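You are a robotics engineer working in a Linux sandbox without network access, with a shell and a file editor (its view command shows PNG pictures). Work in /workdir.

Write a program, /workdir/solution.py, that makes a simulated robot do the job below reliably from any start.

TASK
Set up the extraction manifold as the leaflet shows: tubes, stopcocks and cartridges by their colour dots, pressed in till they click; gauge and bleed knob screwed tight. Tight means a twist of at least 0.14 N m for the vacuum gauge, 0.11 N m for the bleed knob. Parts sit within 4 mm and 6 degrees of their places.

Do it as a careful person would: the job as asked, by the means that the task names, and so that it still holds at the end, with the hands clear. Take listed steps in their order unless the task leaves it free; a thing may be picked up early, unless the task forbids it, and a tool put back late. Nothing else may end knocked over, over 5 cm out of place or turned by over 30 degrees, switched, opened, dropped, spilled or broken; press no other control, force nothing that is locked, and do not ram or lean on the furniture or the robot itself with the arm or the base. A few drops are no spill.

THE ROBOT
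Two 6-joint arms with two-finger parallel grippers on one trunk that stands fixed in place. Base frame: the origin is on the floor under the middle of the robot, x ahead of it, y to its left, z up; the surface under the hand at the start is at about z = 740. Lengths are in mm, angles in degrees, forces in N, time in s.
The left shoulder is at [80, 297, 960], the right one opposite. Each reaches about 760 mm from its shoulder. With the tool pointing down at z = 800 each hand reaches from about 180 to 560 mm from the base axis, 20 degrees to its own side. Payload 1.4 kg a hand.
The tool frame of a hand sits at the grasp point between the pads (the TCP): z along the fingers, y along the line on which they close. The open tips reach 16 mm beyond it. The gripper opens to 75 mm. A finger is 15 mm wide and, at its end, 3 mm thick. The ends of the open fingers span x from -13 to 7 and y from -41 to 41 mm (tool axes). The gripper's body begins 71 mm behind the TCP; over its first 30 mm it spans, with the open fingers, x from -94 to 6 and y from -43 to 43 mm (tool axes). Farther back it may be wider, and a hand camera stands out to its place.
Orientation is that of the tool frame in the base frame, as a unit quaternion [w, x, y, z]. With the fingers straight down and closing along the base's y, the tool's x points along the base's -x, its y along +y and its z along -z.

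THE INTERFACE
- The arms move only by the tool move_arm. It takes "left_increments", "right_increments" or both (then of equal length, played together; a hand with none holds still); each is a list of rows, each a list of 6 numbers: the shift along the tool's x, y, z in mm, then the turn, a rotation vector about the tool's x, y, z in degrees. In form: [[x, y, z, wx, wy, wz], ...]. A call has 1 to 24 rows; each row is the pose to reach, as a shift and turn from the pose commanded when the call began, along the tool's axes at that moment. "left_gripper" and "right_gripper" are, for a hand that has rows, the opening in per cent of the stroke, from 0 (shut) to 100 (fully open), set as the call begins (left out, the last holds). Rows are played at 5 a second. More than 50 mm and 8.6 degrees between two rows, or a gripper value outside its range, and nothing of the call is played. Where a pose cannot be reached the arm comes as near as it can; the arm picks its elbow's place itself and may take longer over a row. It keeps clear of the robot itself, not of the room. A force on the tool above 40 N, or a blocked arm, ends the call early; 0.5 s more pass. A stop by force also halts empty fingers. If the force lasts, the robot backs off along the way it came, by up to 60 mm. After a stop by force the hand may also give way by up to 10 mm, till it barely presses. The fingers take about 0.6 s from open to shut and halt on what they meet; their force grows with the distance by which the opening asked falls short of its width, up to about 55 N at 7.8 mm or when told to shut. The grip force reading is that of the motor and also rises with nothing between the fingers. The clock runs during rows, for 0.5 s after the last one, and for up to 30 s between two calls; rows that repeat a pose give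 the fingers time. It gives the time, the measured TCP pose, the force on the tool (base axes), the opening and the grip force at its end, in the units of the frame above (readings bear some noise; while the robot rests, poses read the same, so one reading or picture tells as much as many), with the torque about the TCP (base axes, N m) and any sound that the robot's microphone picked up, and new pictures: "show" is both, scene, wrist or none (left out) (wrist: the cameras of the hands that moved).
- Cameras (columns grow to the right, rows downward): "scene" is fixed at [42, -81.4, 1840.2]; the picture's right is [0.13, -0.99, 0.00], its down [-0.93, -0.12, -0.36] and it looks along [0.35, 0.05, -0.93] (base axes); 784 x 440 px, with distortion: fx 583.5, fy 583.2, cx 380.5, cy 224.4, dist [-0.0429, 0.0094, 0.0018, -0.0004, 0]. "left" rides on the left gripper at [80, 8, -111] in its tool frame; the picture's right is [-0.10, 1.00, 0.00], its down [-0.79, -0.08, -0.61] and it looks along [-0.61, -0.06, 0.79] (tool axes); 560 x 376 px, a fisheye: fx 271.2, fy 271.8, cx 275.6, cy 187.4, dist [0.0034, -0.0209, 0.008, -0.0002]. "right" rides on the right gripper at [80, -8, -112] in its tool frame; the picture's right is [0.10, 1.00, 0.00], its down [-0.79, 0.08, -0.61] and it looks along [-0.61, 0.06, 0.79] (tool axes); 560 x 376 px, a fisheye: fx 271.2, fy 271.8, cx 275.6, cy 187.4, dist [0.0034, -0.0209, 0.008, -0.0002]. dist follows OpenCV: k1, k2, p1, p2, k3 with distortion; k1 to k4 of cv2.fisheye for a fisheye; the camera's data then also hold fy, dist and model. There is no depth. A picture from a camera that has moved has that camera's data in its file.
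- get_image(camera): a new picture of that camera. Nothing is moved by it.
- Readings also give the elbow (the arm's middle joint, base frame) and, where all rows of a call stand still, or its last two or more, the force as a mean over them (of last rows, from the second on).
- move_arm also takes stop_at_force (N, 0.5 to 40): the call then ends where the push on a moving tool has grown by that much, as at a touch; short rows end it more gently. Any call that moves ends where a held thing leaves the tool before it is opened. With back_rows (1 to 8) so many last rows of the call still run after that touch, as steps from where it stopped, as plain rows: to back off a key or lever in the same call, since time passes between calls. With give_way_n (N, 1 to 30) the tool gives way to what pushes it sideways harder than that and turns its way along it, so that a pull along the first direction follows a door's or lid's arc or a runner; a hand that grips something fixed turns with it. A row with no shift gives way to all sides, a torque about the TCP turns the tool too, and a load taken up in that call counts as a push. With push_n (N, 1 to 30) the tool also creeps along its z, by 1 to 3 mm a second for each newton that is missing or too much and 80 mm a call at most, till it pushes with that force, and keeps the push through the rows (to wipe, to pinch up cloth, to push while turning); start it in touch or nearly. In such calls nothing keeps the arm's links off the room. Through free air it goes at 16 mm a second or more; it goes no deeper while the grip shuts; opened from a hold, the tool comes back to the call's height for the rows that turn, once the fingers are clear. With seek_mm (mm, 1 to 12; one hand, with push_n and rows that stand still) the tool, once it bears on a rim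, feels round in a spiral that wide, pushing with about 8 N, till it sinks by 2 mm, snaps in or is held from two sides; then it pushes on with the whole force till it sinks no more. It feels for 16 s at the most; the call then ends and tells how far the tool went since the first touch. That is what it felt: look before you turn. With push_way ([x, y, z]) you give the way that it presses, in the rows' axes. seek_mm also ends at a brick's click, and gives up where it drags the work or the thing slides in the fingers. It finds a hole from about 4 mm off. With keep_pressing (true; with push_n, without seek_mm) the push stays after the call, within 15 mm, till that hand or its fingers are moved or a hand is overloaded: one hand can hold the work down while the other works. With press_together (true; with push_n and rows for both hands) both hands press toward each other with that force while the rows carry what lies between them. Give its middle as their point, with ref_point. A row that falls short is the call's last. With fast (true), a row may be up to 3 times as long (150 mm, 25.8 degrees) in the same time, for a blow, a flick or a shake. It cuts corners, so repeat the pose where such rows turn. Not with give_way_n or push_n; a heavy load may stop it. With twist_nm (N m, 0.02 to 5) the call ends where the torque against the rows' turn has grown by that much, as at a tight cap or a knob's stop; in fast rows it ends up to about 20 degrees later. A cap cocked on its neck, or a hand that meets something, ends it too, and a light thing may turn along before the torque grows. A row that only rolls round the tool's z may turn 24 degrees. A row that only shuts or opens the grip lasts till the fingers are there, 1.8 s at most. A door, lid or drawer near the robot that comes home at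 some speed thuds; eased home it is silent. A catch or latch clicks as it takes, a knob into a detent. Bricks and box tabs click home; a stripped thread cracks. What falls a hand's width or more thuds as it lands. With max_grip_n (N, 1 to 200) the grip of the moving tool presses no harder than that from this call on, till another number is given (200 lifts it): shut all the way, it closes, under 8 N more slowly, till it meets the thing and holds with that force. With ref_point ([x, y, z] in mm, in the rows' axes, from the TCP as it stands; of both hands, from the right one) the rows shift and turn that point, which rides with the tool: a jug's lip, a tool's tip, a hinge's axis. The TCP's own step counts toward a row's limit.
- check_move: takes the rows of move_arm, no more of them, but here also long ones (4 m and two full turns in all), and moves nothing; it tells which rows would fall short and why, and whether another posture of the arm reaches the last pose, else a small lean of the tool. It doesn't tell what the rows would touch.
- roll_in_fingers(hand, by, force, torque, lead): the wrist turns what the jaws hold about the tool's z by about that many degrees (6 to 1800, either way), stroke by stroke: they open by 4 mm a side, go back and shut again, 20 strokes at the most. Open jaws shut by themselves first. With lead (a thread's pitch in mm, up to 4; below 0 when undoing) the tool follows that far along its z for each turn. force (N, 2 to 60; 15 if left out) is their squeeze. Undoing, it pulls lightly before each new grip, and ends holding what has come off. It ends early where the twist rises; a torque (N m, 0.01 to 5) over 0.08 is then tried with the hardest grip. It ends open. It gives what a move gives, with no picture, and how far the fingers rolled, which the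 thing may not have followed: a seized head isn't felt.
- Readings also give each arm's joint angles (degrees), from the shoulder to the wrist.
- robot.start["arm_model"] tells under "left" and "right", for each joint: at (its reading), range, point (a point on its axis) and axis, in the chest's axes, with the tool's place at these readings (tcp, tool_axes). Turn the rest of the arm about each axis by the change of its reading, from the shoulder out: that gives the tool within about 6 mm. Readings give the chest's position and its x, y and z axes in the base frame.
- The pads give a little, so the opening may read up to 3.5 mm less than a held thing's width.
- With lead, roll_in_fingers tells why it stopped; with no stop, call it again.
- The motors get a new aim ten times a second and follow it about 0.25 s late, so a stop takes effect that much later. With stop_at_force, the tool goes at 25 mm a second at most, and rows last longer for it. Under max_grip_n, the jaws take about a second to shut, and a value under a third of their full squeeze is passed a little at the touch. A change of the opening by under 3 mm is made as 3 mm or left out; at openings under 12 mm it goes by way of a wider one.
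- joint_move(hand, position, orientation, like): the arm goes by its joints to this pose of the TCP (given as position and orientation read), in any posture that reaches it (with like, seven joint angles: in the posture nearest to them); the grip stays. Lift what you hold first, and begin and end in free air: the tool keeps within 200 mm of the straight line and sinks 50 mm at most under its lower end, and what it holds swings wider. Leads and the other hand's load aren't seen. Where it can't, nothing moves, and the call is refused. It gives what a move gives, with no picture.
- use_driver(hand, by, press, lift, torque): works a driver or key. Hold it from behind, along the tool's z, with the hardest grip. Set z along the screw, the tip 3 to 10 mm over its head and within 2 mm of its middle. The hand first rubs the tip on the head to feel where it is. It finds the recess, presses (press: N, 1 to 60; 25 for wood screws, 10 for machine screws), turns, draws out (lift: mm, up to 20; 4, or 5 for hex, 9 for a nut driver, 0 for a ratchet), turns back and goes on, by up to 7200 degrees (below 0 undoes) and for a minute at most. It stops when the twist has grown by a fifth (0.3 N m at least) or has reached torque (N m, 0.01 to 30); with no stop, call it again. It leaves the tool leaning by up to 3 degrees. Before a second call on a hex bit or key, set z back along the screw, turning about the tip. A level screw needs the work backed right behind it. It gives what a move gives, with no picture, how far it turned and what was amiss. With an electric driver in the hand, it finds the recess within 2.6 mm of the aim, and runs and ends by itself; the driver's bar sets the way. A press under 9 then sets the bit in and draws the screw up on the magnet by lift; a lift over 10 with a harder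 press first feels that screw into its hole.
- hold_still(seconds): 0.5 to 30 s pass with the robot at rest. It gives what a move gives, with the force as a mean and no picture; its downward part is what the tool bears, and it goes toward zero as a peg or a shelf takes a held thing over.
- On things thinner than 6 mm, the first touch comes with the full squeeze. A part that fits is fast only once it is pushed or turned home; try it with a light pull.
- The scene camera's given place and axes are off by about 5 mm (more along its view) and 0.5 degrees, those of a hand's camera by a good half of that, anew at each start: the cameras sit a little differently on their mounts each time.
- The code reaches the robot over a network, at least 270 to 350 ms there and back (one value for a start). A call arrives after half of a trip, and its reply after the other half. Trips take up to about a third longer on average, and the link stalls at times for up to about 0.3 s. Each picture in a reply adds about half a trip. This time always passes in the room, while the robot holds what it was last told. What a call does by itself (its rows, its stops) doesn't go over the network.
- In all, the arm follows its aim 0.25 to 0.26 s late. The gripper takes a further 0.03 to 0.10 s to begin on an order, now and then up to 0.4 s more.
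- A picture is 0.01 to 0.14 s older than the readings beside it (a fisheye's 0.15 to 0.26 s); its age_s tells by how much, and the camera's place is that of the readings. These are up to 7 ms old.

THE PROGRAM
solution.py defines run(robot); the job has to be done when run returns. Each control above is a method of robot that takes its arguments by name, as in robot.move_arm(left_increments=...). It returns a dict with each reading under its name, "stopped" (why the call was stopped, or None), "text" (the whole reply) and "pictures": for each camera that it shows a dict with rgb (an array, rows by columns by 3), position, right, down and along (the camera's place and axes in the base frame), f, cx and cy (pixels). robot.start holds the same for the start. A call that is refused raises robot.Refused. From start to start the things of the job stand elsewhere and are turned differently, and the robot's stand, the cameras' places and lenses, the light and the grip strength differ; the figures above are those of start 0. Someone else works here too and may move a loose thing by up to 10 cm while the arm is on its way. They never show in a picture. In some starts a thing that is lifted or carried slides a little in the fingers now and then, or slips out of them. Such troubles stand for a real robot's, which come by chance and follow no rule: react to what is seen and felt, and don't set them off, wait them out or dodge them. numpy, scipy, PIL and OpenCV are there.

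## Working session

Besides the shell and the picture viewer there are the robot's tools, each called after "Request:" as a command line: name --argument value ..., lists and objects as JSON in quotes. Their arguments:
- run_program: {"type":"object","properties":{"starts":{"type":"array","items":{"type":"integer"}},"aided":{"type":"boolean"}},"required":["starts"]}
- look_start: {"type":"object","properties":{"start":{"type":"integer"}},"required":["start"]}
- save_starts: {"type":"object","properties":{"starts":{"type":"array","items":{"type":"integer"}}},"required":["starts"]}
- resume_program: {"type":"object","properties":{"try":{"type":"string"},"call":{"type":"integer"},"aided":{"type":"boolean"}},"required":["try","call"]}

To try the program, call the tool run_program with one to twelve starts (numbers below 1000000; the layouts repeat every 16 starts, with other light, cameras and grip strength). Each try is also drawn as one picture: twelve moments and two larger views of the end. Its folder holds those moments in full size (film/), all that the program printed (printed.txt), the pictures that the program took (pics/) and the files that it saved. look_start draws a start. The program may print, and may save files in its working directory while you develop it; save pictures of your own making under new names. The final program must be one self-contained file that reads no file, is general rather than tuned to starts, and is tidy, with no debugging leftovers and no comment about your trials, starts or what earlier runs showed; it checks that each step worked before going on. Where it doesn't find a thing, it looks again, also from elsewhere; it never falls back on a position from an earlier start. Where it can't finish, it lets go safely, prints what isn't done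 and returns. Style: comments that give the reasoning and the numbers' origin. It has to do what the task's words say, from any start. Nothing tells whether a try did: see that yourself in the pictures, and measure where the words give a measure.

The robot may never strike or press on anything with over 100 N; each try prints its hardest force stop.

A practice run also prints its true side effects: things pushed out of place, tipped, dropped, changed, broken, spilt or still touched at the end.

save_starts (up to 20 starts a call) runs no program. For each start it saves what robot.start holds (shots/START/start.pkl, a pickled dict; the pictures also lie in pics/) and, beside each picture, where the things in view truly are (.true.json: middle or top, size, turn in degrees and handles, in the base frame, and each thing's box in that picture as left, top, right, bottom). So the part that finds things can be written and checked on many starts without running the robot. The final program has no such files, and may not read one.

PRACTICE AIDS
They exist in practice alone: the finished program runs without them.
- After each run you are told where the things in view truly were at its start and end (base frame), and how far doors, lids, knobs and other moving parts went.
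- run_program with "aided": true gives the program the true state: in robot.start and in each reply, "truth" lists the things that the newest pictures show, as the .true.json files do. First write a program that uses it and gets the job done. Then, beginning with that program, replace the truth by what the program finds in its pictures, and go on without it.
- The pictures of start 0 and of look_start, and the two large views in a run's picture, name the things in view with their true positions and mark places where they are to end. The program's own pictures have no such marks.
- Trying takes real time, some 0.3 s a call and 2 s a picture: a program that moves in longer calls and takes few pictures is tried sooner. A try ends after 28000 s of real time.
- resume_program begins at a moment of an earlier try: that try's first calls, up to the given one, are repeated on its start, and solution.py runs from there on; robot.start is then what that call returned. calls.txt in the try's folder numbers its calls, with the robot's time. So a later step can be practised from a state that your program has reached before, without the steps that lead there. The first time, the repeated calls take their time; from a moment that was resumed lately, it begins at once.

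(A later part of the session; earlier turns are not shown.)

```bash
cd /workdir; cat src/j_job.py; cat src/h_scout.py | head -150
```

```text
# ---------------------------------------------------------------- the job

# Valve parts: how deep they drop before the thread takes, how deep they end, the pitch, and a
# grip that slips at about 0.35 N m. So the fingers act as a torque wrench, at twice what is asked.
THREADS = {'gauge': (4.5, 8.5, 1.25, 24), 'knob': (0, 6.5, 1.1, 26)}
# The twist that counts as tight, over what the joints' friction takes: 0.14 N m and three times the
# noise of a mean of two readings.
TIGHT = 0.195


class Job(Handler):
    """The steps of the leaflet."""

    def __init__(self, robot):
        super().__init__(robot)
        self.reasons = {}

    def fit(self, thing, seat, place, depth):
        def goals():
            there = thing.seat is seat and not thing.astray and apart(thing.pose, seat.pose @ pose(place))[0] < 10
            return [] if there else [Site(self.world, thing, seat, pose(place), depth)]

        self.bring(thing, goals)

    def fit_valve(self, thing):
        tank, depth = self.world.tank, THREADS[thing.kind][0]
        place = *VALVE_HOLES[thing.kind], BLOCK_TOP - depth
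        self.fit(thing, tank, place, depth)
        for _ in range(3):
            self.screw(thing)
            if thing.done:
                return
            self.put(thing.holder, Site(self.world, thing, tank, pose(place), depth))
        raise Trouble(f'the thread of the {thing.name} does not take')

    def screw(self, thing):
        """Turn a valve part clockwise, stroke by stroke, till the fingers slip on it.

        After the first turn it gets a light pull; if the thread has not taken, it stays in the hand.
        """
        world, (first, last, pitch, squeeze) = self.world, THREADS[thing.kind]
        hole = pose((*VALVE_HOLES[thing.kind], BLOCK_TOP))
        hand, frame_, angle = best_stroke(Site(world, thing, world.tank, raised(hole, -last)))
        arm, width = self.arms[hand], ROUND_GRIPS[thing.kind][0]
        angles, opening = np.linspace(0, angle, int(angle / 7.5) + 2), width + 2 * SLACK
        site = Site(world, thing, world.tank, raised(hole, -thing.depth))
        thing.pose = site.at

        def at(angle_, depth):
            return world.tank.pose @ raised(hole, -min(depth, last)) @ spun(2, -angle_) @ frame_

        # The arm's error changes along the stroke, so its far end gets a picture too.
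        self.travel(arm, at(angle, thing.depth - site.hover(frame_)), opening)
        self.match(arm.view())
        self.approach(arm, site, frame_, opening)
        twists, length = [0.0] * 3, round(360 * (last - first) / pitch)
        for turned in range(round(360 * (thing.depth - first) / pitch), length + 4 * 360, angle):
            # In the first turn the hand runs ahead of the thread, which presses the part into it.
            depth, lead = first + pitch * turned / 360, pitch / 360 + (turned < 360) / angle
            arm.follow([at(a, depth + lead * a) for a in angles[1:]], 0.5, True, opening=0, max_grip_n=squeeze)
            twists.append(arm.torque[2])
            if abs(arm.gap - width) > PAD_GIVE:
                arm.relax()
                arm.grip(opening)
                world.mishaps.append(arm.place())
                thing.astray = turned < 360
                raise Trouble(f'the fingers slipped off the {thing.name}')
            if turned < 360 <= turned + angle and not self.holds_fast(arm):
                arm.take(thing, inverse(frame_), width, width)
                arm.withdraw()
                return
            arm.follow([at(a, depth + pitch * angle / 360) for a in angles[-2::-1]], 0, True, opening=opening)
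            # No stroke more than needed: at about 0.5 N m the tank begins to turn on the bench.
            thing.done = np.mean(twists[-2:]) > np.clip(np.median(twists), 0, 0.08) + TIGHT
            if turned >= 360:
                thing.depth = last if thing.done else min(depth, last)
                thing.pose = world.tank.pose @ raised(hole, -thing.depth)
            if thing.done:
                arm.withdraw()
                self.belief.loosen(world.tank, (1.5, 1.5, 0, 0, 0, 1))
                self.confirm(arm, thing)
                return
            # Past the thread's length, a weak twist means that the fingers slip too soon.
            if turned > length + 180:
                squeeze = min(1.1 * squeeze, 45)
        raise Impasse(f'the {thing.name} does not get tight')

    def holds_fast(self, arm):
        start = arm.place()
        arm.line(raised(start, 9), 1.5, stop_at_force=7)
        if (arm.place() - start)[2, 3] > 5.5:
            return False
        arm.line(start, 2, trust=0)
        return True

    def fit_into_tank(self, thing, height):
        """The rack and the lid: a picture has to show them in place."""
        tank = self.world.tank
        self.fit(thing, tank, (0, 0, height), TANK_RIM - height)
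        arm = min(self.arms.values(), key=lambda some: apart(some.place(), tank.pose)[0])
        for skip in range(3):
            if thing in self.match(self.look_at(apply(tank.pose, (0, 0, 140)), skip) if skip else arm.view())[1]:
                if max(apart(thing.pose, raised(tank.pose, height))) < 4:
                    thing.done = True
                    return
        raise Trouble(f'the {thing.name} does not sit right')

    def fit_tube(self, tube):
        self.fit(tube, self.world.rack, (PORTS[tube.colour], 0, 4), RACK_TOP - 4)
        tube.done = True

    def stand_up(self, part):
        """A lying part goes into the tray first, while the lid is not yet in the way."""
        with contextlib.suppress(Trouble):
            self.bring(part, lambda: [] if part.seat else free_holes(self.world, part))

    def fit_on_lid(self, part):
        """Stopcocks and the plug go 7 mm into the lid, cartridges 8 mm into the stopcocks."""
        lid, x = self.world.lid, PORTS[part.colour or 'grey']
        height, depth = (LID_TOP + 20, 8) if part.kind == 'cartridge' else (LID_TOP - 7, 7)
        if part.kind == 'cartridge' and not any(t.kind == 'stopcock' and t.colour == part.colour for t in self.world.riders(lid)):
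            raise Impasse(f'the {part.name} has no stopcock to go on')
        if part.seat is lid and not part.astray:
            self.press_again(part)
        else:
            self.fit(part, lid, (x, 0, height), depth)
        if not part.done:
            raise Trouble(f'the {part.name} was not heard to click')

    def press_again(self, part):
        """Press a part that stands in its socket, with the grip that suits that place best."""
        site = Site(self.world, part, part.seat, inverse(part.seat.pose) @ part.pose, part.depth)
        cost, hand, number = transfer(site, site)
        if np.isinf(cost):
            raise Impasse(f'no hand gets at the {part.name}')
        arm, frame_ = self.arms[hand], site.table.frame[number]
        self.seize(arm, site, number)
        self.click_home(arm, site)
        self.release(arm, site, frame_ @ arm.hold)

    def attempt(self, step, things):
        """Do a step for each of the things; one that fails is tried again after the others."""
        for _ in range(3):
            for thing in things:
                if not thing.done:
                    try:
                        step(thing)
                    except Trouble as trouble:
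                        self.reasons[thing] = trouble
        return all(thing.done for thing in things)

    def assemble(self):
        world = self.world
        # From the far port to the near one, so that nothing is carried over parts that stand already.
        tubes, cartridges, stopcocks = (sorted(world.parts[kind], key=lambda t: -PORTS[t.colour]) for kind in TRAY_ROWS)
        self.attempt(self.fit_valve, [world.gauge, world.knob])
        if self.attempt(lambda rack: self.fit_into_tank(rack, TANK_FLOOR), [world.rack]) and self.attempt(self.fit_tube, tubes):
            for cartridge in cartridges:
                self.stand_up(cartridge)
            if self.attempt(lambda lid: self.fit_into_tank(lid, LID_HEIGHT), [world.lid]):
                self.attempt(self.fit_on_lid, [world.plug] + stopcocks)
                self.attempt(self.fit_on_lid, cartridges)

    def finish(self):
        """Empty hands, out of the way, and a word on what is left."""
        for arm in self.arms.values():
            with contextlib.suppress(Trouble):
                arm.withdraw()
                if arm.load:
                    self.set_down(arm)
                self.travel(arm, PARKED)
        world = self.world
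        for thing in world.things:
            if not thing.done and thing not in (world.tank, world.tray, world.stand, world.leaflet):
                print(f'Not done: the {thing.name} ({self.reasons.get(thing, "an earlier step failed")}).')


def run(robot):
    job = Job(robot)
    try:
        job.survey()
        job.assemble()
    except Trouble as trouble:
        print(f'Stopped: {trouble}.')
    job.finish()


# ---------------------------------------------------------------- finding things

# The large things, and how well each tells the camera's pose.
LANDMARKS = {'tank': 1.0, 'tray': 1.0, 'rack': 1.0, 'lid': 1.2, 'stand': 0.3, 'leaflet': 0.2}
# The merit that a thing in good view reaches and that other things taken for it do not.
CONVINCING = dict(tank=110, tray=150, rack=105, lid=135, stand=68, leaflet=52,
                  gauge=34, knob=22, cartridge=18, tube=18, stopcock=12, plug=12)
# The survey: rings round the shoulder (radius, lean) and the first joint's angles on each. At 990
# the hand is over all but the leaflet, which stands beyond the outer ring.
TOUR = ((210, 0, (-45, 5, 55)), (310, 5, (45, 15, -15, -45)), (400, 22, (-25, 5, 35)))
PARKED = np.array([-50, *TUCKED])


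class Sighting:
    """A place at which a view seems to show a thing."""

    def __init__(self, thing, view, fit, start):
        self.view, self.fit, self.start = view, fit, start
        self.share, self.count = fit.last['share'], fit.last['count']
        # An edge that is found counts for it, one that is missing a little less against it.
        self.merit = self.count * (1.6 - 0.6 / self.share)
        self.pose = nudged(start, fit.change(1))
        self.middle = apply(self.pose, thing.edges[:, POINT].mean(0))
        eye = apply(inverse(self.pose), view.camera()[:3, 3])
        for surface, colour, merit, cost in COATS.get(thing.kind, ()):
            points = surface[facing(surface, eye), POINT]
            seen = apply(inverse(view.camera()) @ self.pose, points[~screened(points, eye, Solids(thing.solids(pose())))])
            pixels = fit.picture.project(seen[fit.picture.shows(seen)])
            if len(pixels) > 2:
                self.merit += (merit + cost) * fit.picture.is_colour(pixels, colour).mean() - cost
        # Small things roll off large ones, whose dots and parts are what is most often mistaken for them.
        if thing.kind in RESTS and Solids(thing.solids(start)).low[:, 2].min() > BENCH + 12:
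            self.merit -= CONVINCING[thing.kind] / 3
        # Between two poses of one thing, missing edges weigh more; and one askew has more freedom to fit.
        self.rank = self.merit * self.share ** 2 * (1 if thing.rests(start) else 0.75)


class Scout:
    """Moves the arms through free air and keeps the world up to date from their pictures."""

    def __init__(self, robot):
        self.world = World()
        self.belief = Belief(self.world)
        self.arms = {hand: Arm(robot, hand, self.belief) for hand in HANDS}

    def offer(self, fit, edges, at, spread, screens, least):
        origin = pose(at[:3, 3])
        return fit.add(moved(inverse(origin) @ at, edges), origin, spread, screens=screens, least=least)

    def match(self, view, focus=()):
        """Fit the known things to a view and learn from it. Gives the fit and the things seen."""
        world, belief, hand = self.world, self.belief, view.arm.hand
        belief.arrive(hand, view.joints)
        picture, tool, camera = view.picture(), view.tool(), inverse(view.camera())
        fit = Fit(picture, tool, view.arm.mount, 1.3 * belief.spread(hand, view.joints))
        screens = world.screens(more=view.load.solids(tool @ view.hold, False) if view.load else ())
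        shown = {}
        for thing in world.placed():
            points = apply(camera @ thing.pose, thing.edges[:, POINT])
            if thing.seat is None and (thing in focus or thing.kind not in RESTS):
                shown[thing] = (picture.shows(points) & (np.linalg.norm(points, axis=1) < 600)).mean()
        seen = {}
        # Large things in full view come first: they are hard to mistake, and narrow the search.
        for thing in sorted(shown, key=lambda t: -shown[t] * LANDMARKS.get(t.kind, 0)):
            if shown[thing] > 0.2:
                belief.loosen(thing, np.array([0.2, 0.2, 0, 0, 0, 0.1]) * (thing is not world.tank))
                spread = 1.3 * belief.spread(thing) + (0.4, 0.4, 0.2, 0.1, 0.1, 0.3)
                # The gauge's steel mirrors the bench, so half of its outline may not show. What sits in the tank cannot be far.
                least = 0.43 if thing is world.gauge else 0.5 if thing.done else 0.58
                number = self.offer(fit, world.edges(thing, focus), thing.pose, spread, screens, least)
                if number:
                    seen[thing], thing.missed = number, 0
                elif thing.kind in LANDMARKS and fit.last['share'] < 0.4 and fit.last['shown'] > 0.7 * CONVINCING[thing.kind]:
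                    thing.missed += 1
        if seen:
            belief.learn(hand, view.joints, fit, seen)
        if view.load:
            self.match_load(view, picture)
        return fit, seen

    def match_load(self, view, picture):
        """See how a thing lies in the hand: between flat pads it can slide, swing about the closing line and roll.

        A large slide is only believed if it explains the picture clearly better than a small one.
        """
        arm, thing, grasp, best, least = view.arm, view.load, view.arm.grasp, None, 0
        pads = spun(1, heading(grasp[[2, 0], 2]), (0, 0, 8))
        edges, roll = moved(inverse(pads) @ grasp, thing.edges), 4 if thing.kind == 'stopcock' else 0.7
        # Anything may lie behind a held thing, so its pale parts can as well be the darker side of an edge.
        edges[edges[:, TINT].min(1) > 0, EITHER] = 1
        screens = self.world.screens(more=thing.solids(view.tool() @ grasp, False))
        # A thing that was gripped askew may or may not have squared itself to the pads.
        askew = 1 + 35 * abs(grasp[1, 2])
        for spread, share in (((1.2, 0.5, 0.7, askew, 2.5, roll), 0.4), ((4, 0.5, 4, askew, 8, roll), 0.52)):
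            fit = Fit(picture, view.tool(), arm.mount, [0] * 6)
            if fit.add(edges, pads, spread, True, screens, share, view.gap) and fit.last['count'] > least:
                best, arm.hold = fit, fit.pose(1) @ inverse(pads) @ grasp
                arm.grasp = arm.hold if least else grasp
            least = 1.25 * fit.last['count'] + 4
        return best

    def sight(self, view, thing, start):
        """Match a thing near a pose in one view. Gives a sighting, or None."""
        world, fit = self.world, Fit(view.picture(), view.tool(), view.arm.mount, [0.1] * 3 + [0.01] * 3)
        # What the camera's pose may be off by shows as a thing that floats or leans.
        doubt = self.belief.spread(view.arm.hand, view.joints) + 3 * (not thing.rests(start))
        spread = [4, 4, 2 + doubt[:3].max(), *[0.5 + doubt[3:].max()] * 2, 8 if thing.kind in RESTS else 2.5]
        screens = world.screens([thing] + world.riders(thing), thing.solids(start, False))
        return self.offer(fit, world.edges(thing), start, spread, screens, 0.38) and Sighting(thing, view, fit, start)

    def scan(self, view, thing, area=AREA):
        """Search a view for a thing. Gives sightings, the best first."""
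        world, picture, camera = self.world, view.picture(), view.camera()
        others = [s for t in world.placed([thing] + world.riders(thing)) for s in t.solids(clear=t is not world.tank)]
        taken, edges, ground, starts = Solids(others), world.edges(thing), world.ground(area, thing), []
        dotted = thing in (world.rack, world.lid)
        for rest in RESTS.get(thing.kind, [pose()]) + (PROPPED.get(thing.kind, []) if thing.astray else []):
            if thing.kind in RESTS:
                headings = [0] if abs(rest[2, 2]) > 0.9 else range(0, 360, 9)
            else:
                headings = range(-135, -45, 2) if thing is world.leaflet else range(0, 360, 4)
            # The gauge shows either its dial or its stem, so each gets candidates of its own.
            for marks in zip(thing.marks()) if thing is world.gauge else [thing.marks()[::1 + dotted]]:
                starts += candidates(picture, camera, edges, marks, rest, ground, taken, headings)
        if dotted and thing.astray:
            starts += candidates_askew(picture, camera, edges, thing.marks())
        sightings = list(filter(None, (self.sight(view, thing, start) for start in starts)))
        # Two things cannot be in one place.
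        if thing.kind in VALVE_HOLES and sightings:
            points = skin(others)[:, :3]
            sightings = [s for s in sightings if Solids(thing.solids(s.pose)).distance(points, 0).min() > -6]
        return sorted(sightings, key=lambda sighting: -sighting.rank)

    def accept(self, thing, sighting):
        view, flat = sighting.view, thing.rests(sighting.start)
        self.world.put(thing, sighting.start)
        thing.seat, thing.astray = None, False
        self.belief.loosen(thing, (40, 40, 0.3, 0.1, 0.1, 10) if flat else (40, 40, 10, 5, 5, 10), kept=0)
        self.belief.arrive(view.arm.hand, view.joints)
        self.belief.learn(view.arm.hand, view.joints, sighting.fit, {thing: 1})
        thing.depth = 0.0 if flat else self.world.sunk(thing)

    def settle(self, thing, site, spin):
        """Note that a thing now stands at a site. The rack and the lid have play in the tank, so they stay their own."""
        self.world.put(thing, site.place() @ spin)
        thing.seat, thing.depth, thing.astray = None if thing.kind in LANDMARKS else site.seat, site.depth, False
        self.belief.loosen(thing, (1.2, 1.2, 1, 0.1, 0.1, 0.4) if site.seat else (3, 3, 0.3, 0.1, 0.1, 3), kept=0)
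```

```bash
cd /workdir; sed -n 150,400p src/h_scout.py; cat src/g_belief.py
```

```text
    def travel(self, arm, end, opening=None):
        """Move an arm to a posture or a pose, after the other one has got out of the way."""
        for other in self.arms.values():
            if other is not arm and np.abs(other.joints - PARKED).max() > 10 and end is not PARKED:
                self.travel(other, PARKED)
        end = posture(arm.hand, end) if end.ndim == 2 else end
        opening = None if arm.load else opening
        load = (skin(arm.load.solids(arm.hold)), harm_of_a_fall(self.world, arm.load, arm.hold)) if arm.load else ()
        way = find_way(arm.hand, posture(arm.hand, arm.place()), end, arm.gap, self.world.obstacles(), opening, *load)
        arm.refuge = 0.0
        for k, joints in enumerate(way[1:], 2):
            arm.swing(joints, opening=opening if k == len(way) else None)
        arm.refuge = arm.place()[2, 3]

    def tour(self, move):
        """Pictures of the whole bench from both hands."""
        views = []
        for arm in (self.arms['right'], self.arms['left']):
            for radius, lean, swings in TOUR:
                for swing in swings:
                    joints = posture(arm.hand, tool_pose(shoulder(arm.hand) + (radius, 0, 30), 0, lean))
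                    move(arm, np.r_[swing, joints[1:]], opening=STROKE)
                    views.append(arm.view())
            move(arm, PARKED)
        return views

    def look_at(self, point, skip=0):
        """Point a hand at a spot from close by; `skip` passes over the views that were best."""
        options, solids, screens = [], self.world.obstacles(more=self.world.fallen()), self.world.screens()
        glass = Solids(self.world.tank.solids() if self.world.tank.pose is not None else [])
        for hand, aside, lean, distance in itertools.product(HANDS, range(-90, 91, 30), (0, 20, 40), (100, 150, 220)):
            T = tool_pose(point, heading(point - shoulder(hand)) + aside, lean) @ pose((0, 0, -distance))
            joints, eye = posture(hand, T), apply(T, self.arms[hand].mount[:3, 3])
            if leeway(joints).min() > 5 and clearance(hand, joints, STROKE, solids) > 20:
                hidden = [screened(point[None], eye, some, 0, 25)[0] for some in (screens, glass)]
                options.append((strain(joints) + distance / 25 + abs(lean - 25) / 15 + 20 * hidden[0] + 3 * hidden[1], hand, T, eye))
        chosen = []
        for _, hand, T, eye in sorted(options, key=lambda option: option[0]):
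            if all(angle_between(eye - point, other - point) > 18 for _, _, other in chosen):
                chosen.append((hand, T, eye))
        if len(chosen) <= skip:
            raise Trouble('no hand can look there')
        hand, T, _ = chosen[skip]
        self.travel(self.arms[hand], T, STROKE)
        return self.arms[hand].view()

    def inspect(self, thing, point, radius):
        """Look for a thing round a spot from close by, and take it into the world if it is there.

        From one side a small thing can look the same in two poses, so unless one pose stands out,
        there are more views and each pose is judged by all of them.
        """
        area = [(max(middle - radius, low), min(middle + radius, high)) for middle, (low, high) in zip(point, AREA)]
        point = np.array([*point[:2], BENCH + (20 if thing.kind in RESTS else 80)])
        views, starts, need = [], [], CONVINCING[thing.kind]
        for skip in range(4 if thing.astray else 3):
            try:
                views.append(self.look_at(point, skip))
            except Trouble:
                continue
            self.match(views[-1])
            starts += [sighting.start for sighting in self.scan(views[-1], thing, area)[:6]]
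            rows = [list(filter(None, (self.sight(view, thing, start) for view in views))) for start in starts]
            rows = [(sum(s.rank for s in row), sum(sorted(s.merit for s in row)[-2:]), max(row, key=lambda s: s.rank)) for row in rows if row]
            rank, merit, best = max(rows, key=lambda row: row[0], default=(0, 0, None))
            if merit > need / 2:
                point = best.middle
                plain = best.share > 0.78 and all(other < 0.6 * rank or max(apart(s.pose, best.pose)) < 20 for other, _, s in rows)
                if merit > (1 if plain else 1.4) * need and (plain or len(views) > 1):
                    self.accept(thing, best)
                    for view in views:
                        self.match(view, [thing])
                    return True
            elif skip and not thing.astray:
                break
        return False

    def search(self, thing, views):
        """Find a thing in the views of a tour: whatever looks like it gets a closer look."""
        doubtful, tried = [], []

        def holds(sighting):
            if any(np.linalg.norm(sighting.middle - other) < 25 for other in tried):
                return False
            tried.append(sighting.middle)
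            return self.inspect(thing, sighting.middle, 50 if thing.kind in RESTS else 170)

        def support(sighting):
            return sum(s.merit ** 2 for s in doubtful if np.linalg.norm(s.middle - sighting.middle) < 12)

        for view in views:
            for sighting in self.scan(view, thing)[:2]:
                if sighting.merit >= 0.8 * CONVINCING[thing.kind] and sighting.share > 0.75 and holds(sighting):
                    return
                doubtful.append(sighting)
        if not any(len(tried) < 8 and holds(sighting) for sighting in sorted(doubtful, key=support, reverse=True)):
            raise Trouble(f'the {thing.name} is not to be seen')

    def confirm(self, arm, thing):
        """Check from the hand's picture that a thing, or the one that it stands in, has not been moved."""
        loose = thing if thing.seat is None else thing.seat
        seen = self.match(arm.view(), [thing])[1]
        if not (loose in seen or loose.depth or loose.vouched):
            before, loose.astray = loose.pose, True
            self.relocate(loose)
            # Found at the same place, it is only hard to see from here.
            loose.vouched = apart(before, loose.pose)[0] < 6
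            raise Trouble(f'the {loose.name} was not seen where it had been')

    def stands_in(self, site):
        """Whether a picture shows the site's thing standing there."""
        thing = site.thing
        fit = self.match(self.look_at(site.own.high.max(0) * EZ + site.at[:3, 3] * (1, 1, 0)))[0]
        screens = self.world.screens(more=thing.solids(site.place(), False))
        return bool(self.offer(fit, thing.edges, site.place(), (1, 1, 2, 2, 2, 2), screens, 0.6))

    def relocate(self, thing, sites=()):
        """Find a thing again: in a hole that it may have dropped into, near its last place, or anywhere."""
        middle = apply(thing.pose, thing.edges[:, POINT].mean(0))
        for arm in self.arms.values():
            arm.withdraw()
        for site in sites:
            if site.seat and np.hypot(*(thing.pose - site.at)[:2, 3]) < 15 and self.stands_in(site):
                self.settle(thing, site, pose())
                return
        if not self.inspect(thing, middle, 140 if thing.kind in RESTS else 250):
            views = self.tour(self.travel)
            for view in views:
                self.match(view)
            self.search(thing, views)

    def catch_up(self):
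        """Find large things again that two pictures in a row should have shown: someone may have moved them."""
        for thing in self.world.placed():
            if thing.missed > 1 and not thing.depth and thing is not self.world.leaflet:
                self.inspect(thing, thing.pose[:3, 3], 250)
                # If it is only hard to see, this is not to happen after every other picture.
                thing.missed = -6

    def read_tray(self, views):
        """Tell by their bands' colours which parts stand in which holes of the tray."""
        world = self.world
        holes = [(kind, world.tray.pose @ pose((x, y, z))) for kind, (y, z, _) in TRAY_ROWS.items() for x in TRAY_X]
        screens = world.screens(more=[s for kind, T in holes for s in Thing(kind).solids(T)])
        votes, counts = np.zeros((len(holes), len(COLOURS))), np.full(len(holes), 1e-6)
        for view in views:
            picture, camera = view.picture(), view.camera()
            for k, (kind, T) in enumerate(holes):
                radius, low, high = BANDS[kind]
                toward = heading(camera[:3, 3] - T[:3, 3])
                band = np.array([T[:3, 3] + turn(2, toward + side) @ (radius, 0, z)
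                                 for side in (-35, 0, 35) for z in np.linspace(low + 2, high - 2, 4)])
                seen = apply(inverse(camera), band[~screened(band, camera[:3, 3], screens)])
                seen = seen[picture.shows(seen) & (np.linalg.norm(seen, axis=1) < 450)]
                votes[k] += [picture.is_colour(picture.project(seen), colour).sum() for colour in COLOURS]
                counts[k] += len(seen)
        shares = votes / counts[:, None]
        for row, kind in enumerate(TRAY_ROWS):
            table = shares[6 * row:6 * row + 6].T
            for part, colour, hole in zip(world.parts[kind], *linear_sum_assignment(-table)):
                part.paint(COLOURS[colour])
                if table[colour, hole] > 0.3:
                    part.pose, part.seat = holes[6 * row + hole][1], world.tray
        world.plug.pose, world.plug.seat = holes[12 + shares[12:].max(1).argmin()][1], world.tray
        for part in world.riders(world.tray):
            part.depth = TRAY_TOP - (part.pose - world.tray.pose)[2, 3]
        world.stocked = True

    def survey(self):
        world = self.world
        self.arms['left'].swing(PARKED)
        views = self.tour(lambda arm, joints, **options: arm.swing(joints, **options))
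        for arm in self.arms.values():
            arm.calibrate([view for view in views if view.arm is arm])
        large, best = [getattr(world, kind) for kind in LANDMARKS], {}
        for view in views:
            self.match(view)
            for thing in large:
                for sighting in self.scan(view, thing)[:1] if thing.pose is None else ():
                    if sighting.merit >= CONVINCING[thing.kind] and sighting.share > 0.8:
                        self.accept(thing, sighting)
                    elif thing not in best or sighting.merit > best[thing].merit:
                        best[thing] = sighting
        if world.leaflet.pose is None and world.leaflet in best:
            self.accept(world.leaflet, best[world.leaflet])
        for view in views:
            self.match(view)
        for thing in large:
            if thing.pose is None:
                self.search(thing, views)
        close = self.look_at(apply(world.tray.pose, (0, -10, 100)))
        self.match(close)
        self.read_tray(views + [close])
        for thing in world.things:
            if thing.pose is None:
                self.search(thing, views)
        world.mark_borders()


# ---------------------------------------------------------------- where the hands truly are

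class Belief:
    """A Kalman filter over the errors of the arms' readings and of the things' places.

    An arm's error is a row in its tool frame, and the sum of many small causes. The mean and the
    spread of each are those that pictures of fixed things showed.
    """
    CAUSES = np.array(
        # A part that holds only near the posture of the last picture.
        [(0, 0.6)] * 3 + [(0, 0.08)] * 3
        # Offsets of the joints.
        + [(0, 0.8), (0, 0.4), (0, 0.4), (0, 2.3), (0, 1.6), (0, 2.0)]
        # The hand's weight bends the shoulder and two joints of the wrist, and takes up the play of these two.
        + [(0.14, 0.06), (0.35, 0.2), (0.35, 0.4), (0.13, 0.1), (0.13, 0.1)]
        # The shoulder sits a little off and leans back, and each link sits a little off on the one before.
        + [(0, 4), (0, 4), (-2.2, 4), (0, 0.2), (-0.97, 0.45), (0, 0.1)] + ([(0, 0.7)] * 3 + [(0, 0.11)] * 3) * 7)
    MASS_CENTRE = np.array([-OFFSET, 0, -130])

    def __init__(self, world):
        self.world = world
        self.anchors = dict.fromkeys(HANDS, np.zeros(6))
        sizes = [len(self.CAUSES)] * 2 + [6] * len(world.things)
        ends = np.cumsum(sizes)
        self.slots = {key: np.arange(end - size, end) for key, size, end in zip([*HANDS, *world.things], sizes, ends)}
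        self.mean, self.covariance = np.zeros(ends[-1]), np.eye(ends[-1])
        for hand in HANDS:
            self.mean[self.slots[hand]] = np.divide(*self.CAUSES.T)

    def nearness(self, hand, joints):
        return np.exp(-0.5 * (np.linalg.norm(joints - self.anchors[hand]) / 30) ** 2)

    def terms(self, hand, joints):
        """What each cause, at the size of its spread, does to the tool at these joints."""
        frames, slopes = links(hand, joints), joint_slopes(hand, joints)
        down = -frames[6][2, :3]
        weight = np.r_[np.degrees(down), np.cross(self.MASS_CENTRE, down)] @ slopes / 100
        columns = [np.eye(6) * self.nearness(hand, joints), slopes, (slopes * weight)[:, [1, 3, 4]],
                   (slopes * np.tanh(10 * weight))[:, 3:5]]
        for T in inverse(frames[6]) @ np.array([pose(shoulder(hand))] + frames):
            axes = T[:3, :3]
            columns.append(np.block([[axes, np.radians(np.cross(T[:3, 3], axes.T)).T], [0 * axes, axes]]))
        return np.hstack(columns) * self.CAUSES[:, 1]

    def error(self, hand, joints):
        return from_row(self.terms(hand, joints) @ self.mean[self.slots[hand]])

    def spread(self, key, joints=None):
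        """The spread of a thing's row, or of a hand's at these joints."""
        terms = np.eye(6) if joints is None else self.terms(key, joints)
        return np.sqrt(np.diag(terms @ self.covariance[np.ix_(self.slots[key], self.slots[key])] @ terms.T))

    def loosen(self, key, spread, kept=1.0):
        """Add doubt to a thing's place, or to the local part of a hand's; keep a share of the old."""
        slot = self.slots[key][:6]
        self.mean[slot] *= kept
        self.covariance[slot] *= kept
        self.covariance[:, slot] *= kept
        self.covariance[slot, slot] += np.square(spread)

    def arrive(self, hand, joints):
        """Move the local part to a new posture; friction renews a little of it even in the same."""
        kept = 0.8 * self.nearness(hand, joints)
        self.loosen(hand, np.sqrt(1 - kept ** 2), kept)
        self.anchors[hand] = joints

    def learn(self, hand, joints, fit, seen):
        """Take in what a fit says about the hand and the things seen, each with its number in it."""
        numbers = [0, *seen.values()]
        cells = np.concatenate([6 * k + np.arange(6) for k in numbers])
        spreads = np.concatenate([fit.spreads[k] for k in numbers])
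        # Taking the fit's own prior out again leaves what the picture alone has told.
        certainty = np.linalg.inv(fit.covariance[np.ix_(cells, cells)])
        pull, certainty = certainty @ fit.rows.ravel()[cells], certainty - np.eye(len(cells))
        terms = np.zeros((len(cells), len(self.mean)))
        terms[:6, self.slots[hand]] = self.terms(hand, joints)
        for row, thing in enumerate(seen, 1):
            terms[6 * row + np.arange(6), self.slots[thing]] = 1
        terms /= spreads[:, None]
        cross = self.covariance @ terms.T
        gain = cross @ np.linalg.inv(np.eye(len(cells)) + certainty @ terms @ cross)
        self.mean += gain @ pull
        self.covariance -= gain @ certainty @ cross.T
        self.covariance = (self.covariance + self.covariance.T) / 2
        for thing in self.world.placed():
            if thing.seat is None:
                self.world.put(thing, nudged(thing.pose, self.mean[self.slots[thing]] * (1, 1, 1, 1, 1, not thing.is_round())))
            self.mean[self.slots[thing]] = 0


class View:
    """A hand's picture with the readings that belong to it."""

    def __init__(self, arm, data):
        self.arm, self.data, self.gap = arm, data, arm.gap
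        arm.sense(Picture(data).place @ inverse(arm.given_mount))
        self.read, self.joints = arm.trailing(arm.lag) @ arm.read, arm.joints
        self.load, self.hold = arm.load, arm.hold

    @functools.lru_cache(maxsize=4)
    def picture(self):
        picture, view = Picture(self.data), inverse(self.arm.mount)
        for front, side in itertools.product((False, True), (1, -1)):
            finger = (FINGER + (0, self.gap / 2, 0))[(FINGER[:, 0] > 7) | (not front)] * (1, side, 1)
            for part in (finger[finger[:, 2] > -31], finger[finger[:, 2] < -29]):
                picture.hide(apply(view, part), front)
        picture.hide(apply(view, BODY), True)
        return picture

    def tool(self):
        return self.read @ self.arm.belief.error(self.arm.hand, self.joints)

    def camera(self):
        return self.tool() @ self.arm.mount


class Arm:
    """One arm, moved by true poses: what the belief knows of its error is allowed for."""

    def __init__(self, robot, hand, belief):
        self.robot, self.hand, self.belief = robot, hand, belief
        self.load = self.hold = self.grasp = self.width = self.span = None
        self.refuge, self.heard, self.joints, self.lag = 0.0, '', np.zeros(6), 0.0
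        self.note(robot.start)
        self.aim = self.read
        self.mount = self.given_mount = inverse(self.read) @ Picture(robot.start['pictures'][hand]).place

    def sense(self, read):
        """Take in a reading of the pose. No weight loads the first joint, so the arm trails its motor by its play."""
        joints = posture(self.hand, read)
        self.read, self.joints, self.lag = read, joints, np.clip(self.lag + joints[0] - self.joints[0], -PLAY, PLAY)

    def trailing(self, lag):
        return spun(2, -SIDE[self.hand] * lag, shoulder(self.hand)) @ pose(-shoulder(self.hand))

    def note(self, reply):
        quaternion = np.roll(reply[self.hand + '_orientation'], -1)
        self.sense(pose(reply[self.hand + '_position'], Rotation.from_quat(quaternion).as_matrix()))
        self.gap = reply[self.hand + '_finger_gap']
        self.force = np.array(reply[self.hand + '_wrist_force'])
        self.torque = np.array(reply[self.hand + '_ft_torque'])
        self.stopped, self.text = reply.get('stopped'), reply.get('text', '')
        self.heard += self.text.partition('heard')[2]

    def place(self):
        return self.trailing(self.lag) @ self.read @ self.belief.error(self.hand, self.joints)

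    def view(self):
        return View(self, self.robot.get_image(camera=self.hand)['pictures'][self.hand])

    def calibrate(self, views):
        """Find the camera's place on the hand from the open fingers, the one sharp thing in a mean."""
        picture = Picture({**views[0].data, 'rgb': np.mean([view.data['rgb'] for view in views], 0)})
        fit = Fit(picture, pose(), self.given_mount, [0] * 6)
        if fit.add(finger_outline(), pose(), [2.5, 2.5, 3, 0.3, 0.3, 0.3], held=True):
            self.mount = inverse(fit.view(1))

    def play(self, rows, opening=None, **options):
        """One call of move_arm; False if it was stopped. `aim` keeps count of the commanded pose."""
        if opening is not None:
            options[self.hand + '_gripper'] = float(np.clip(100 * opening / STROKE, 0, 100))
        try:
            self.note(self.robot.move_arm(**{self.hand + '_increments': np.round(rows, 3).tolist()}, **options))
        except self.robot.Refused as refusal:
            raise Trouble(f'a move was refused: {refusal}') from refusal
        short = 'out of reach' in self.text
        if short or self.stopped and 'stop_at_force' not in options:
            self.aim = self.read
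        else:
            # A touch leaves the aim on the rows' line, as far as the tool got.
            way, got = rows[-1][:3], to_row(inverse(self.aim) @ self.read)[:3]
            self.aim = self.aim @ from_row(rows[-1] * (np.clip(way @ got / (way @ way + 1e-6), 0, 1) if self.stopped else 1))
        if self.load and self.gap < self.width - PAD_GIVE:
            raise Trouble(f'the {self.lose().name} slipped out')
        if short:
            raise Trouble(f'the {self.hand} arm falls short')
        return not self.stopped

    def follow(self, poses, trust=1.0, wait=False, **options):
        """Go through true poses; False if stopped.

        Friction leaves the hand about 1 mm behind its aim. Going on the same way the lag stays, so
        the rows count from the reading (trust 1); going to and fro they count from the aim (0).
        """
        self.aim = self.aim @ from_row(trust * to_row(inverse(self.aim) @ self.read))
        for first in range(0, len(poses), 23):
            # A first row that stands still lasts until the fingers are there.
            joints, lag, last = self.joints - self.lag * np.eye(6)[0], self.lag, np.zeros(6)
            rows = [last] * (wait and not first)
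            for T in poses[first:first + 23]:
                swing = joints[0]
                for _ in range(2):
                    joints = np.clip(posture(self.hand, T @ inverse(self.belief.error(self.hand, joints))), *RANGES.T)
                # To swing the arm at all, its motor first has to cross the play.
                lag = np.clip(lag + 4 * (joints[0] - swing), -PLAY, PLAY)
                step = to_row(inverse(self.aim @ from_row(last)) @ self.trailing(-lag) @ links(self.hand, joints)[6])
                last = to_row(from_row(last) @ from_row(within_a_row(step)))
                rows.append(last)
            if not self.play(rows, **options):
                return False
        return True

    def line(self, T, step=8.0, **options):
        start = self.place()
        row = to_row(inverse(start) @ T)
        count = int(max(np.linalg.norm(row[:3]), 3 * np.linalg.norm(row[3:])) / step) + 1
        return self.follow([start @ from_row(row * (k + 1) / count) for k in range(count)], **options)

    def swing(self, end, **options):
        """A straight move of the joints that starts and ends softly."""
        start = posture(self.hand, self.place())
        length, angle = sweep(self.hand, start, end)
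        count = int(max(length / 26, angle / 5)) + 3
        shares = (1 - np.cos(np.pi * np.arange(1, count + 1) / count)) / 2
        if not self.follow([links(self.hand, start + (end - start) * share)[6] for share in shares], 0.4, **options):
            raise Trouble(f'the {self.hand} arm was stopped on its way')

    def grip(self, opening, **options):
        self.play(np.zeros((1, 6)), opening, **options)

    def relax(self):
        """Take off what the hand still presses with."""
        if apart(self.aim, self.read)[0] > 2:
            self.follow([self.place()] * int(apart(self.aim, self.read)[1] / 8 + 1), 0)

    def bear(self, force):
        """One step toward pushing the held thing straight down with a force; False if it was stopped.

        The wrist is far softer than the shoulder, so a plain move down would lever the thing sideways.
        Instead each joint makes up most of what its torque lacks for an upright force at the thing's foot.
        """
        back, joints = self.read[:3, :3].T, posture(self.hand, self.aim)
        wanted = force * back @ EZ
        lack = np.r_[back @ self.force - wanted, 1000 * back @ self.torque - np.cross(self.hold[:3, 3], wanted)]
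        joints = np.clip(joints + 0.8 * stretch(self.hand, self.joints, lack), *RANGES.T)
        return self.play([within_a_row(to_row(inverse(self.aim) @ links(self.hand, joints)[6]))] * 2)

    def press(self, most, rim=np.inf):
        """Press the held thing down, harder by steps and one more after it has snapped, and ease off. True if it has.

        It is given up on if three light pushes have not got its foot below the height `rim`.
        """
        start, self.heard = (self.place() @ self.hold)[:3, 3], ''
        for force in range(8, most + 1, 3):
            snapped, stopped = 'snap' in self.heard, not self.bear(force)
            # The links bend, so the readings sink by 0.3 to 0.8 mm a newton; more means that it has slid off.
            foot = (self.place() @ self.hold)[:3, 3]
            slid = np.hypot(*(foot - start)[:2]) > 7 + 0.35 * force or start[2] - foot[2] > 10 + 0.8 * force
            if snapped or stopped or slid or force > 11 and foot[2] + 0.3 * self.force[2] > rim:
                break
        for _ in range(6):
            if self.force[2] > 3:
                self.bear(max(self.force[2] - 14, -2))
        return 'snap' in self.heard

    def take(self, thing, hold, width, span):
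        """Note that a thing is in the hand: its pose there, its width between the pads and at its widest."""
        self.load, self.hold, self.grasp, self.width, self.span = thing, hold, hold, width, span
        thing.holder, thing.seat, thing.vouched = self, None, False

    def lose(self):
        """Note that the held thing is no longer in the hand."""
        thing, self.load = self.load, None
        thing.pose, thing.holder, thing.astray = self.place() @ self.hold, None, True
        return thing

    def withdraw(self):
        """Straight up to the height at which the last travel ended, which is in free air."""
        rise, self.refuge = self.refuge - self.place()[2, 3], 0.0
        if rise > 5:
            self.relax()
            self.line(raised(self.place(), rise))
```

```bash
cd /workdir; cat dev/dry.py; cat dev/mk.sh; cat dev/x9.py; diff src_026/d_arm.py src/d_arm.py
```

```text
# offline dry run of the planner with a fake robot
from t10 import full
from lib import *
import sys,time,copy,traceback
np.set_printoptions(precision=0,suppress=True)
def world_of(s):
    o=full(s); w=World()
    for a,b in zip(w.things,o.things):
        a.paint(b.colour); a.pose=b.pose.copy()
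        if b.seat is not None: a.seat=w.tray; a.depth=770-a.pose[2,3]
    if s==15: w.stand.pose=pose((0,-60,0))@w.stand.pose
    w.stocked=True; w.mark_borders(); return w
class FA(Arm):
    def __init__(s,hand,belief):
        s.hand,s.belief=hand,belief; s.load=s.hold=s.grasp=None; s.refuge=0; s.heard=''; s.gap=75; s.joints=PARKED.astype(float); s.read=s.aim=links(hand,s.joints)[6]; s.torque=np.zeros(3); s.n=0; s.rows=0; s.lag=0.
        s.mount=pose((80,0,-111))
    def play(s,rows,opening=None,**o):
        s.aim=s.aim@from_row(np.array(rows[-1],float)); s.sense(s.aim); s.n+=1; s.rows+=len(rows)
        if leeway(s.joints).min()<-1: OUT.append(f'LIMIT{leeway(s.joints).min():.0f}')
        if opening is not None: s.gap=opening or WIDTH[0]
        s.heard+='snap'; return True
    def view(s): return None
    def press(s,f): s.heard+='snap'
WIDTH=[0]; OUT=[]
class Dry(Job):
    def __init__(s,n):
        s.world=world_of(n); s.belief=Belief(s.world); s.arms={h:FA(h,s.belief) for h in HANDS}; s.reasons={}
    def survey(s): pass
    def match(s,*a): return None,s.world.things
    def confirm(s,*a): pass
    def click_home(s,arm,site): arm.line(raised(arm.place(),-3)); arm.load.done=True; return True
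    def seize(s,arm,site,n):
        t=site.table; WIDTH[0]=t.width[n]; s.c=site.best(arm.hand,t.key[n])[0]
        OUT.append(f"{site.thing.kind[:3]}:{arm.hand[0]}{t.lean[n]:.0f}"+(f"t{t.tilt[n]:.0f}" if t.tilt[n] else '')+(f"h{t.height[n]:.0f}" if site.thing.kind in('cartridge','gauge','knob') else ''))
        Job.seize(s,arm,site,n)
    def put(s,arm,site):
        c=site.spin_for(arm.hand,arm.hold,arm.span)[0]+s.c
        OUT[-1]+=(f"({c:.0f})" if c>14 else '')+('' if site.seat in(s.world.tank,s.world.lid) or (site.seat is s.world.rack and abs(site.local[0,3]-PORTS[site.thing.colour])<1) else '>'+(site.seat.kind if site.seat else f'bench{site.at[:2,3]}^{site.at[2,2]:.0f}'))
        Job.put(s,arm,site)
    def lower(s,arm,T,step): arm.line(raised(T,4) if arm.load else T,step)
    def screw(s,t):
        w=s.world; hole=pose((*VALVE_HOLES[t.kind],BLOCK_TOP-THREADS[t.kind][1]))
        h,f,a=best_stroke(Site(w,t,w.tank,hole)); OUT.append(f'screw:{h[0]}{a}@{np.degrees(np.arcsin(-f[2,0])):.0f}'); t.done=True; t.pose=w.tank.pose@hole
    def fetch(s,site): WIDTH[0]=30; OUT.append('fetch'); Job.fetch(s,site); t=site.thing; t.pose=spun(2,heading(t.pose[:,2]),t.pose[:3,3]*(1,1,0)+BENCH*EZ)@RESTS[t.kind][t.kind in VALVE_HOLES]
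    def relocate(s,t,sites=()): t.astray=False
    def attempt(s,step,things):
        r=Job.attempt(s,step,things); OUT.append('|'); return r
_bd=best_drag
def best_drag(w,site):
    r=_bd(w,site); OUT.append('drag:'+(f"{r[0][0]}{'hook' if r[2] else 'pinch'}x{r[1][0,3]:.0f}L{np.degrees(np.arcsin(-r[1][2,0])):.0f}t{np.degrees(np.arcsin(r[1][2,1])):.0f}{r[3][:2]}" if r else 'NONE')); return r
import lib; lib.best_drag=best_drag
_fw=find_way
WAYS=[]
def find_way(hand,start,end,gap,solids,opening=None,load=None,harm=None):
    t=time.time(); w=_fw(hand,start,end,gap,solids,opening,load,harm)
    if harm:
        P=np.array([links(hand,a+(b-a)*s)[6] for a,b in zip(w,w[1:]) for s in np.linspace(0,1,15)]); z=np.array([apply(T,load[:,:3])[:,2].min()-BENCH for T in P]); WAYS.append((P,z))
        if VERB: OUT.append(f'<{len(w)-1}l z{z.max():.0f} {time.time()-t:.0f}s>')
    return w
VERB=1; lib.find_way=find_way
_ti=Trouble.__init__
def ti(s,m): OUT.append(f'!{m}!'); Exception.__init__(s,m)
Trouble.__init__=ti
if __name__=='__main__':
  for n in map(int,sys.argv[1:]):
    OUT.clear(); t0=time.time(); j=Dry(n)
    try: j.assemble(); j.finish()
    except Exception: traceback.print_exc()
    print(n,' '.join(OUT)[:1500],f"[{time.time()-t0:.0f}s {sum(a.n for a in j.arms.values())} calls {sum(a.rows for a in j.arms.values())} rows]",flush=True)
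#!/bin/bash
cd /workdir; cat src/*.py dev/harness.py dev/$1 > solution.py; python -m py_compile solution.py && rm -rf __pycache__
MAXT=14; MAXS=5400
4,5d3
< # The elbow and the wrist's yaw stop short of the postures in which they lose a direction, and the
< # roll short of its end by what its reading may be off.
7d4
< LIMITS = np.array([[-148, 173], [-88, 118], [28, 175], [-88, 88], [12, 168], [-115, 115.0]])
8a6,9
> RANGES = np.array([[-148, 173], [-88, 118], [2, 175], [-88, 88], [2, 178], [-118, 118]]) + (0.3, -0.3)
> # Plans keep inside these: the elbow has 9 mm of reach to spare for the model's error, the wrist's yaw
> # stops short of the posture in which it loses a direction, and the rest leave room for their offsets.
> LIMITS = np.array([[-146, 171], [-86, 116], [35, 174], [-84, 85], [12, 168], [-115, 115.0]])
35c36
<     """Joint angles for one tool pose or many, elbow up. Out of reach, the elbow comes out straight."""
---
>     """Joint angles for one tool pose or many, elbow up. Out of reach, the elbow comes out all but straight."""
45c46
<     bend = np.arccos(np.clip((out ** 2 + up ** 2 - UPPER_ARM ** 2 - fore ** 2) / (2 * UPPER_ARM * fore), -1, 1))
---
>     bend = np.arccos(np.clip((out ** 2 + up ** 2 - UPPER_ARM ** 2 - fore ** 2) / (2 * UPPER_ARM * fore), -1, 0.99))
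```

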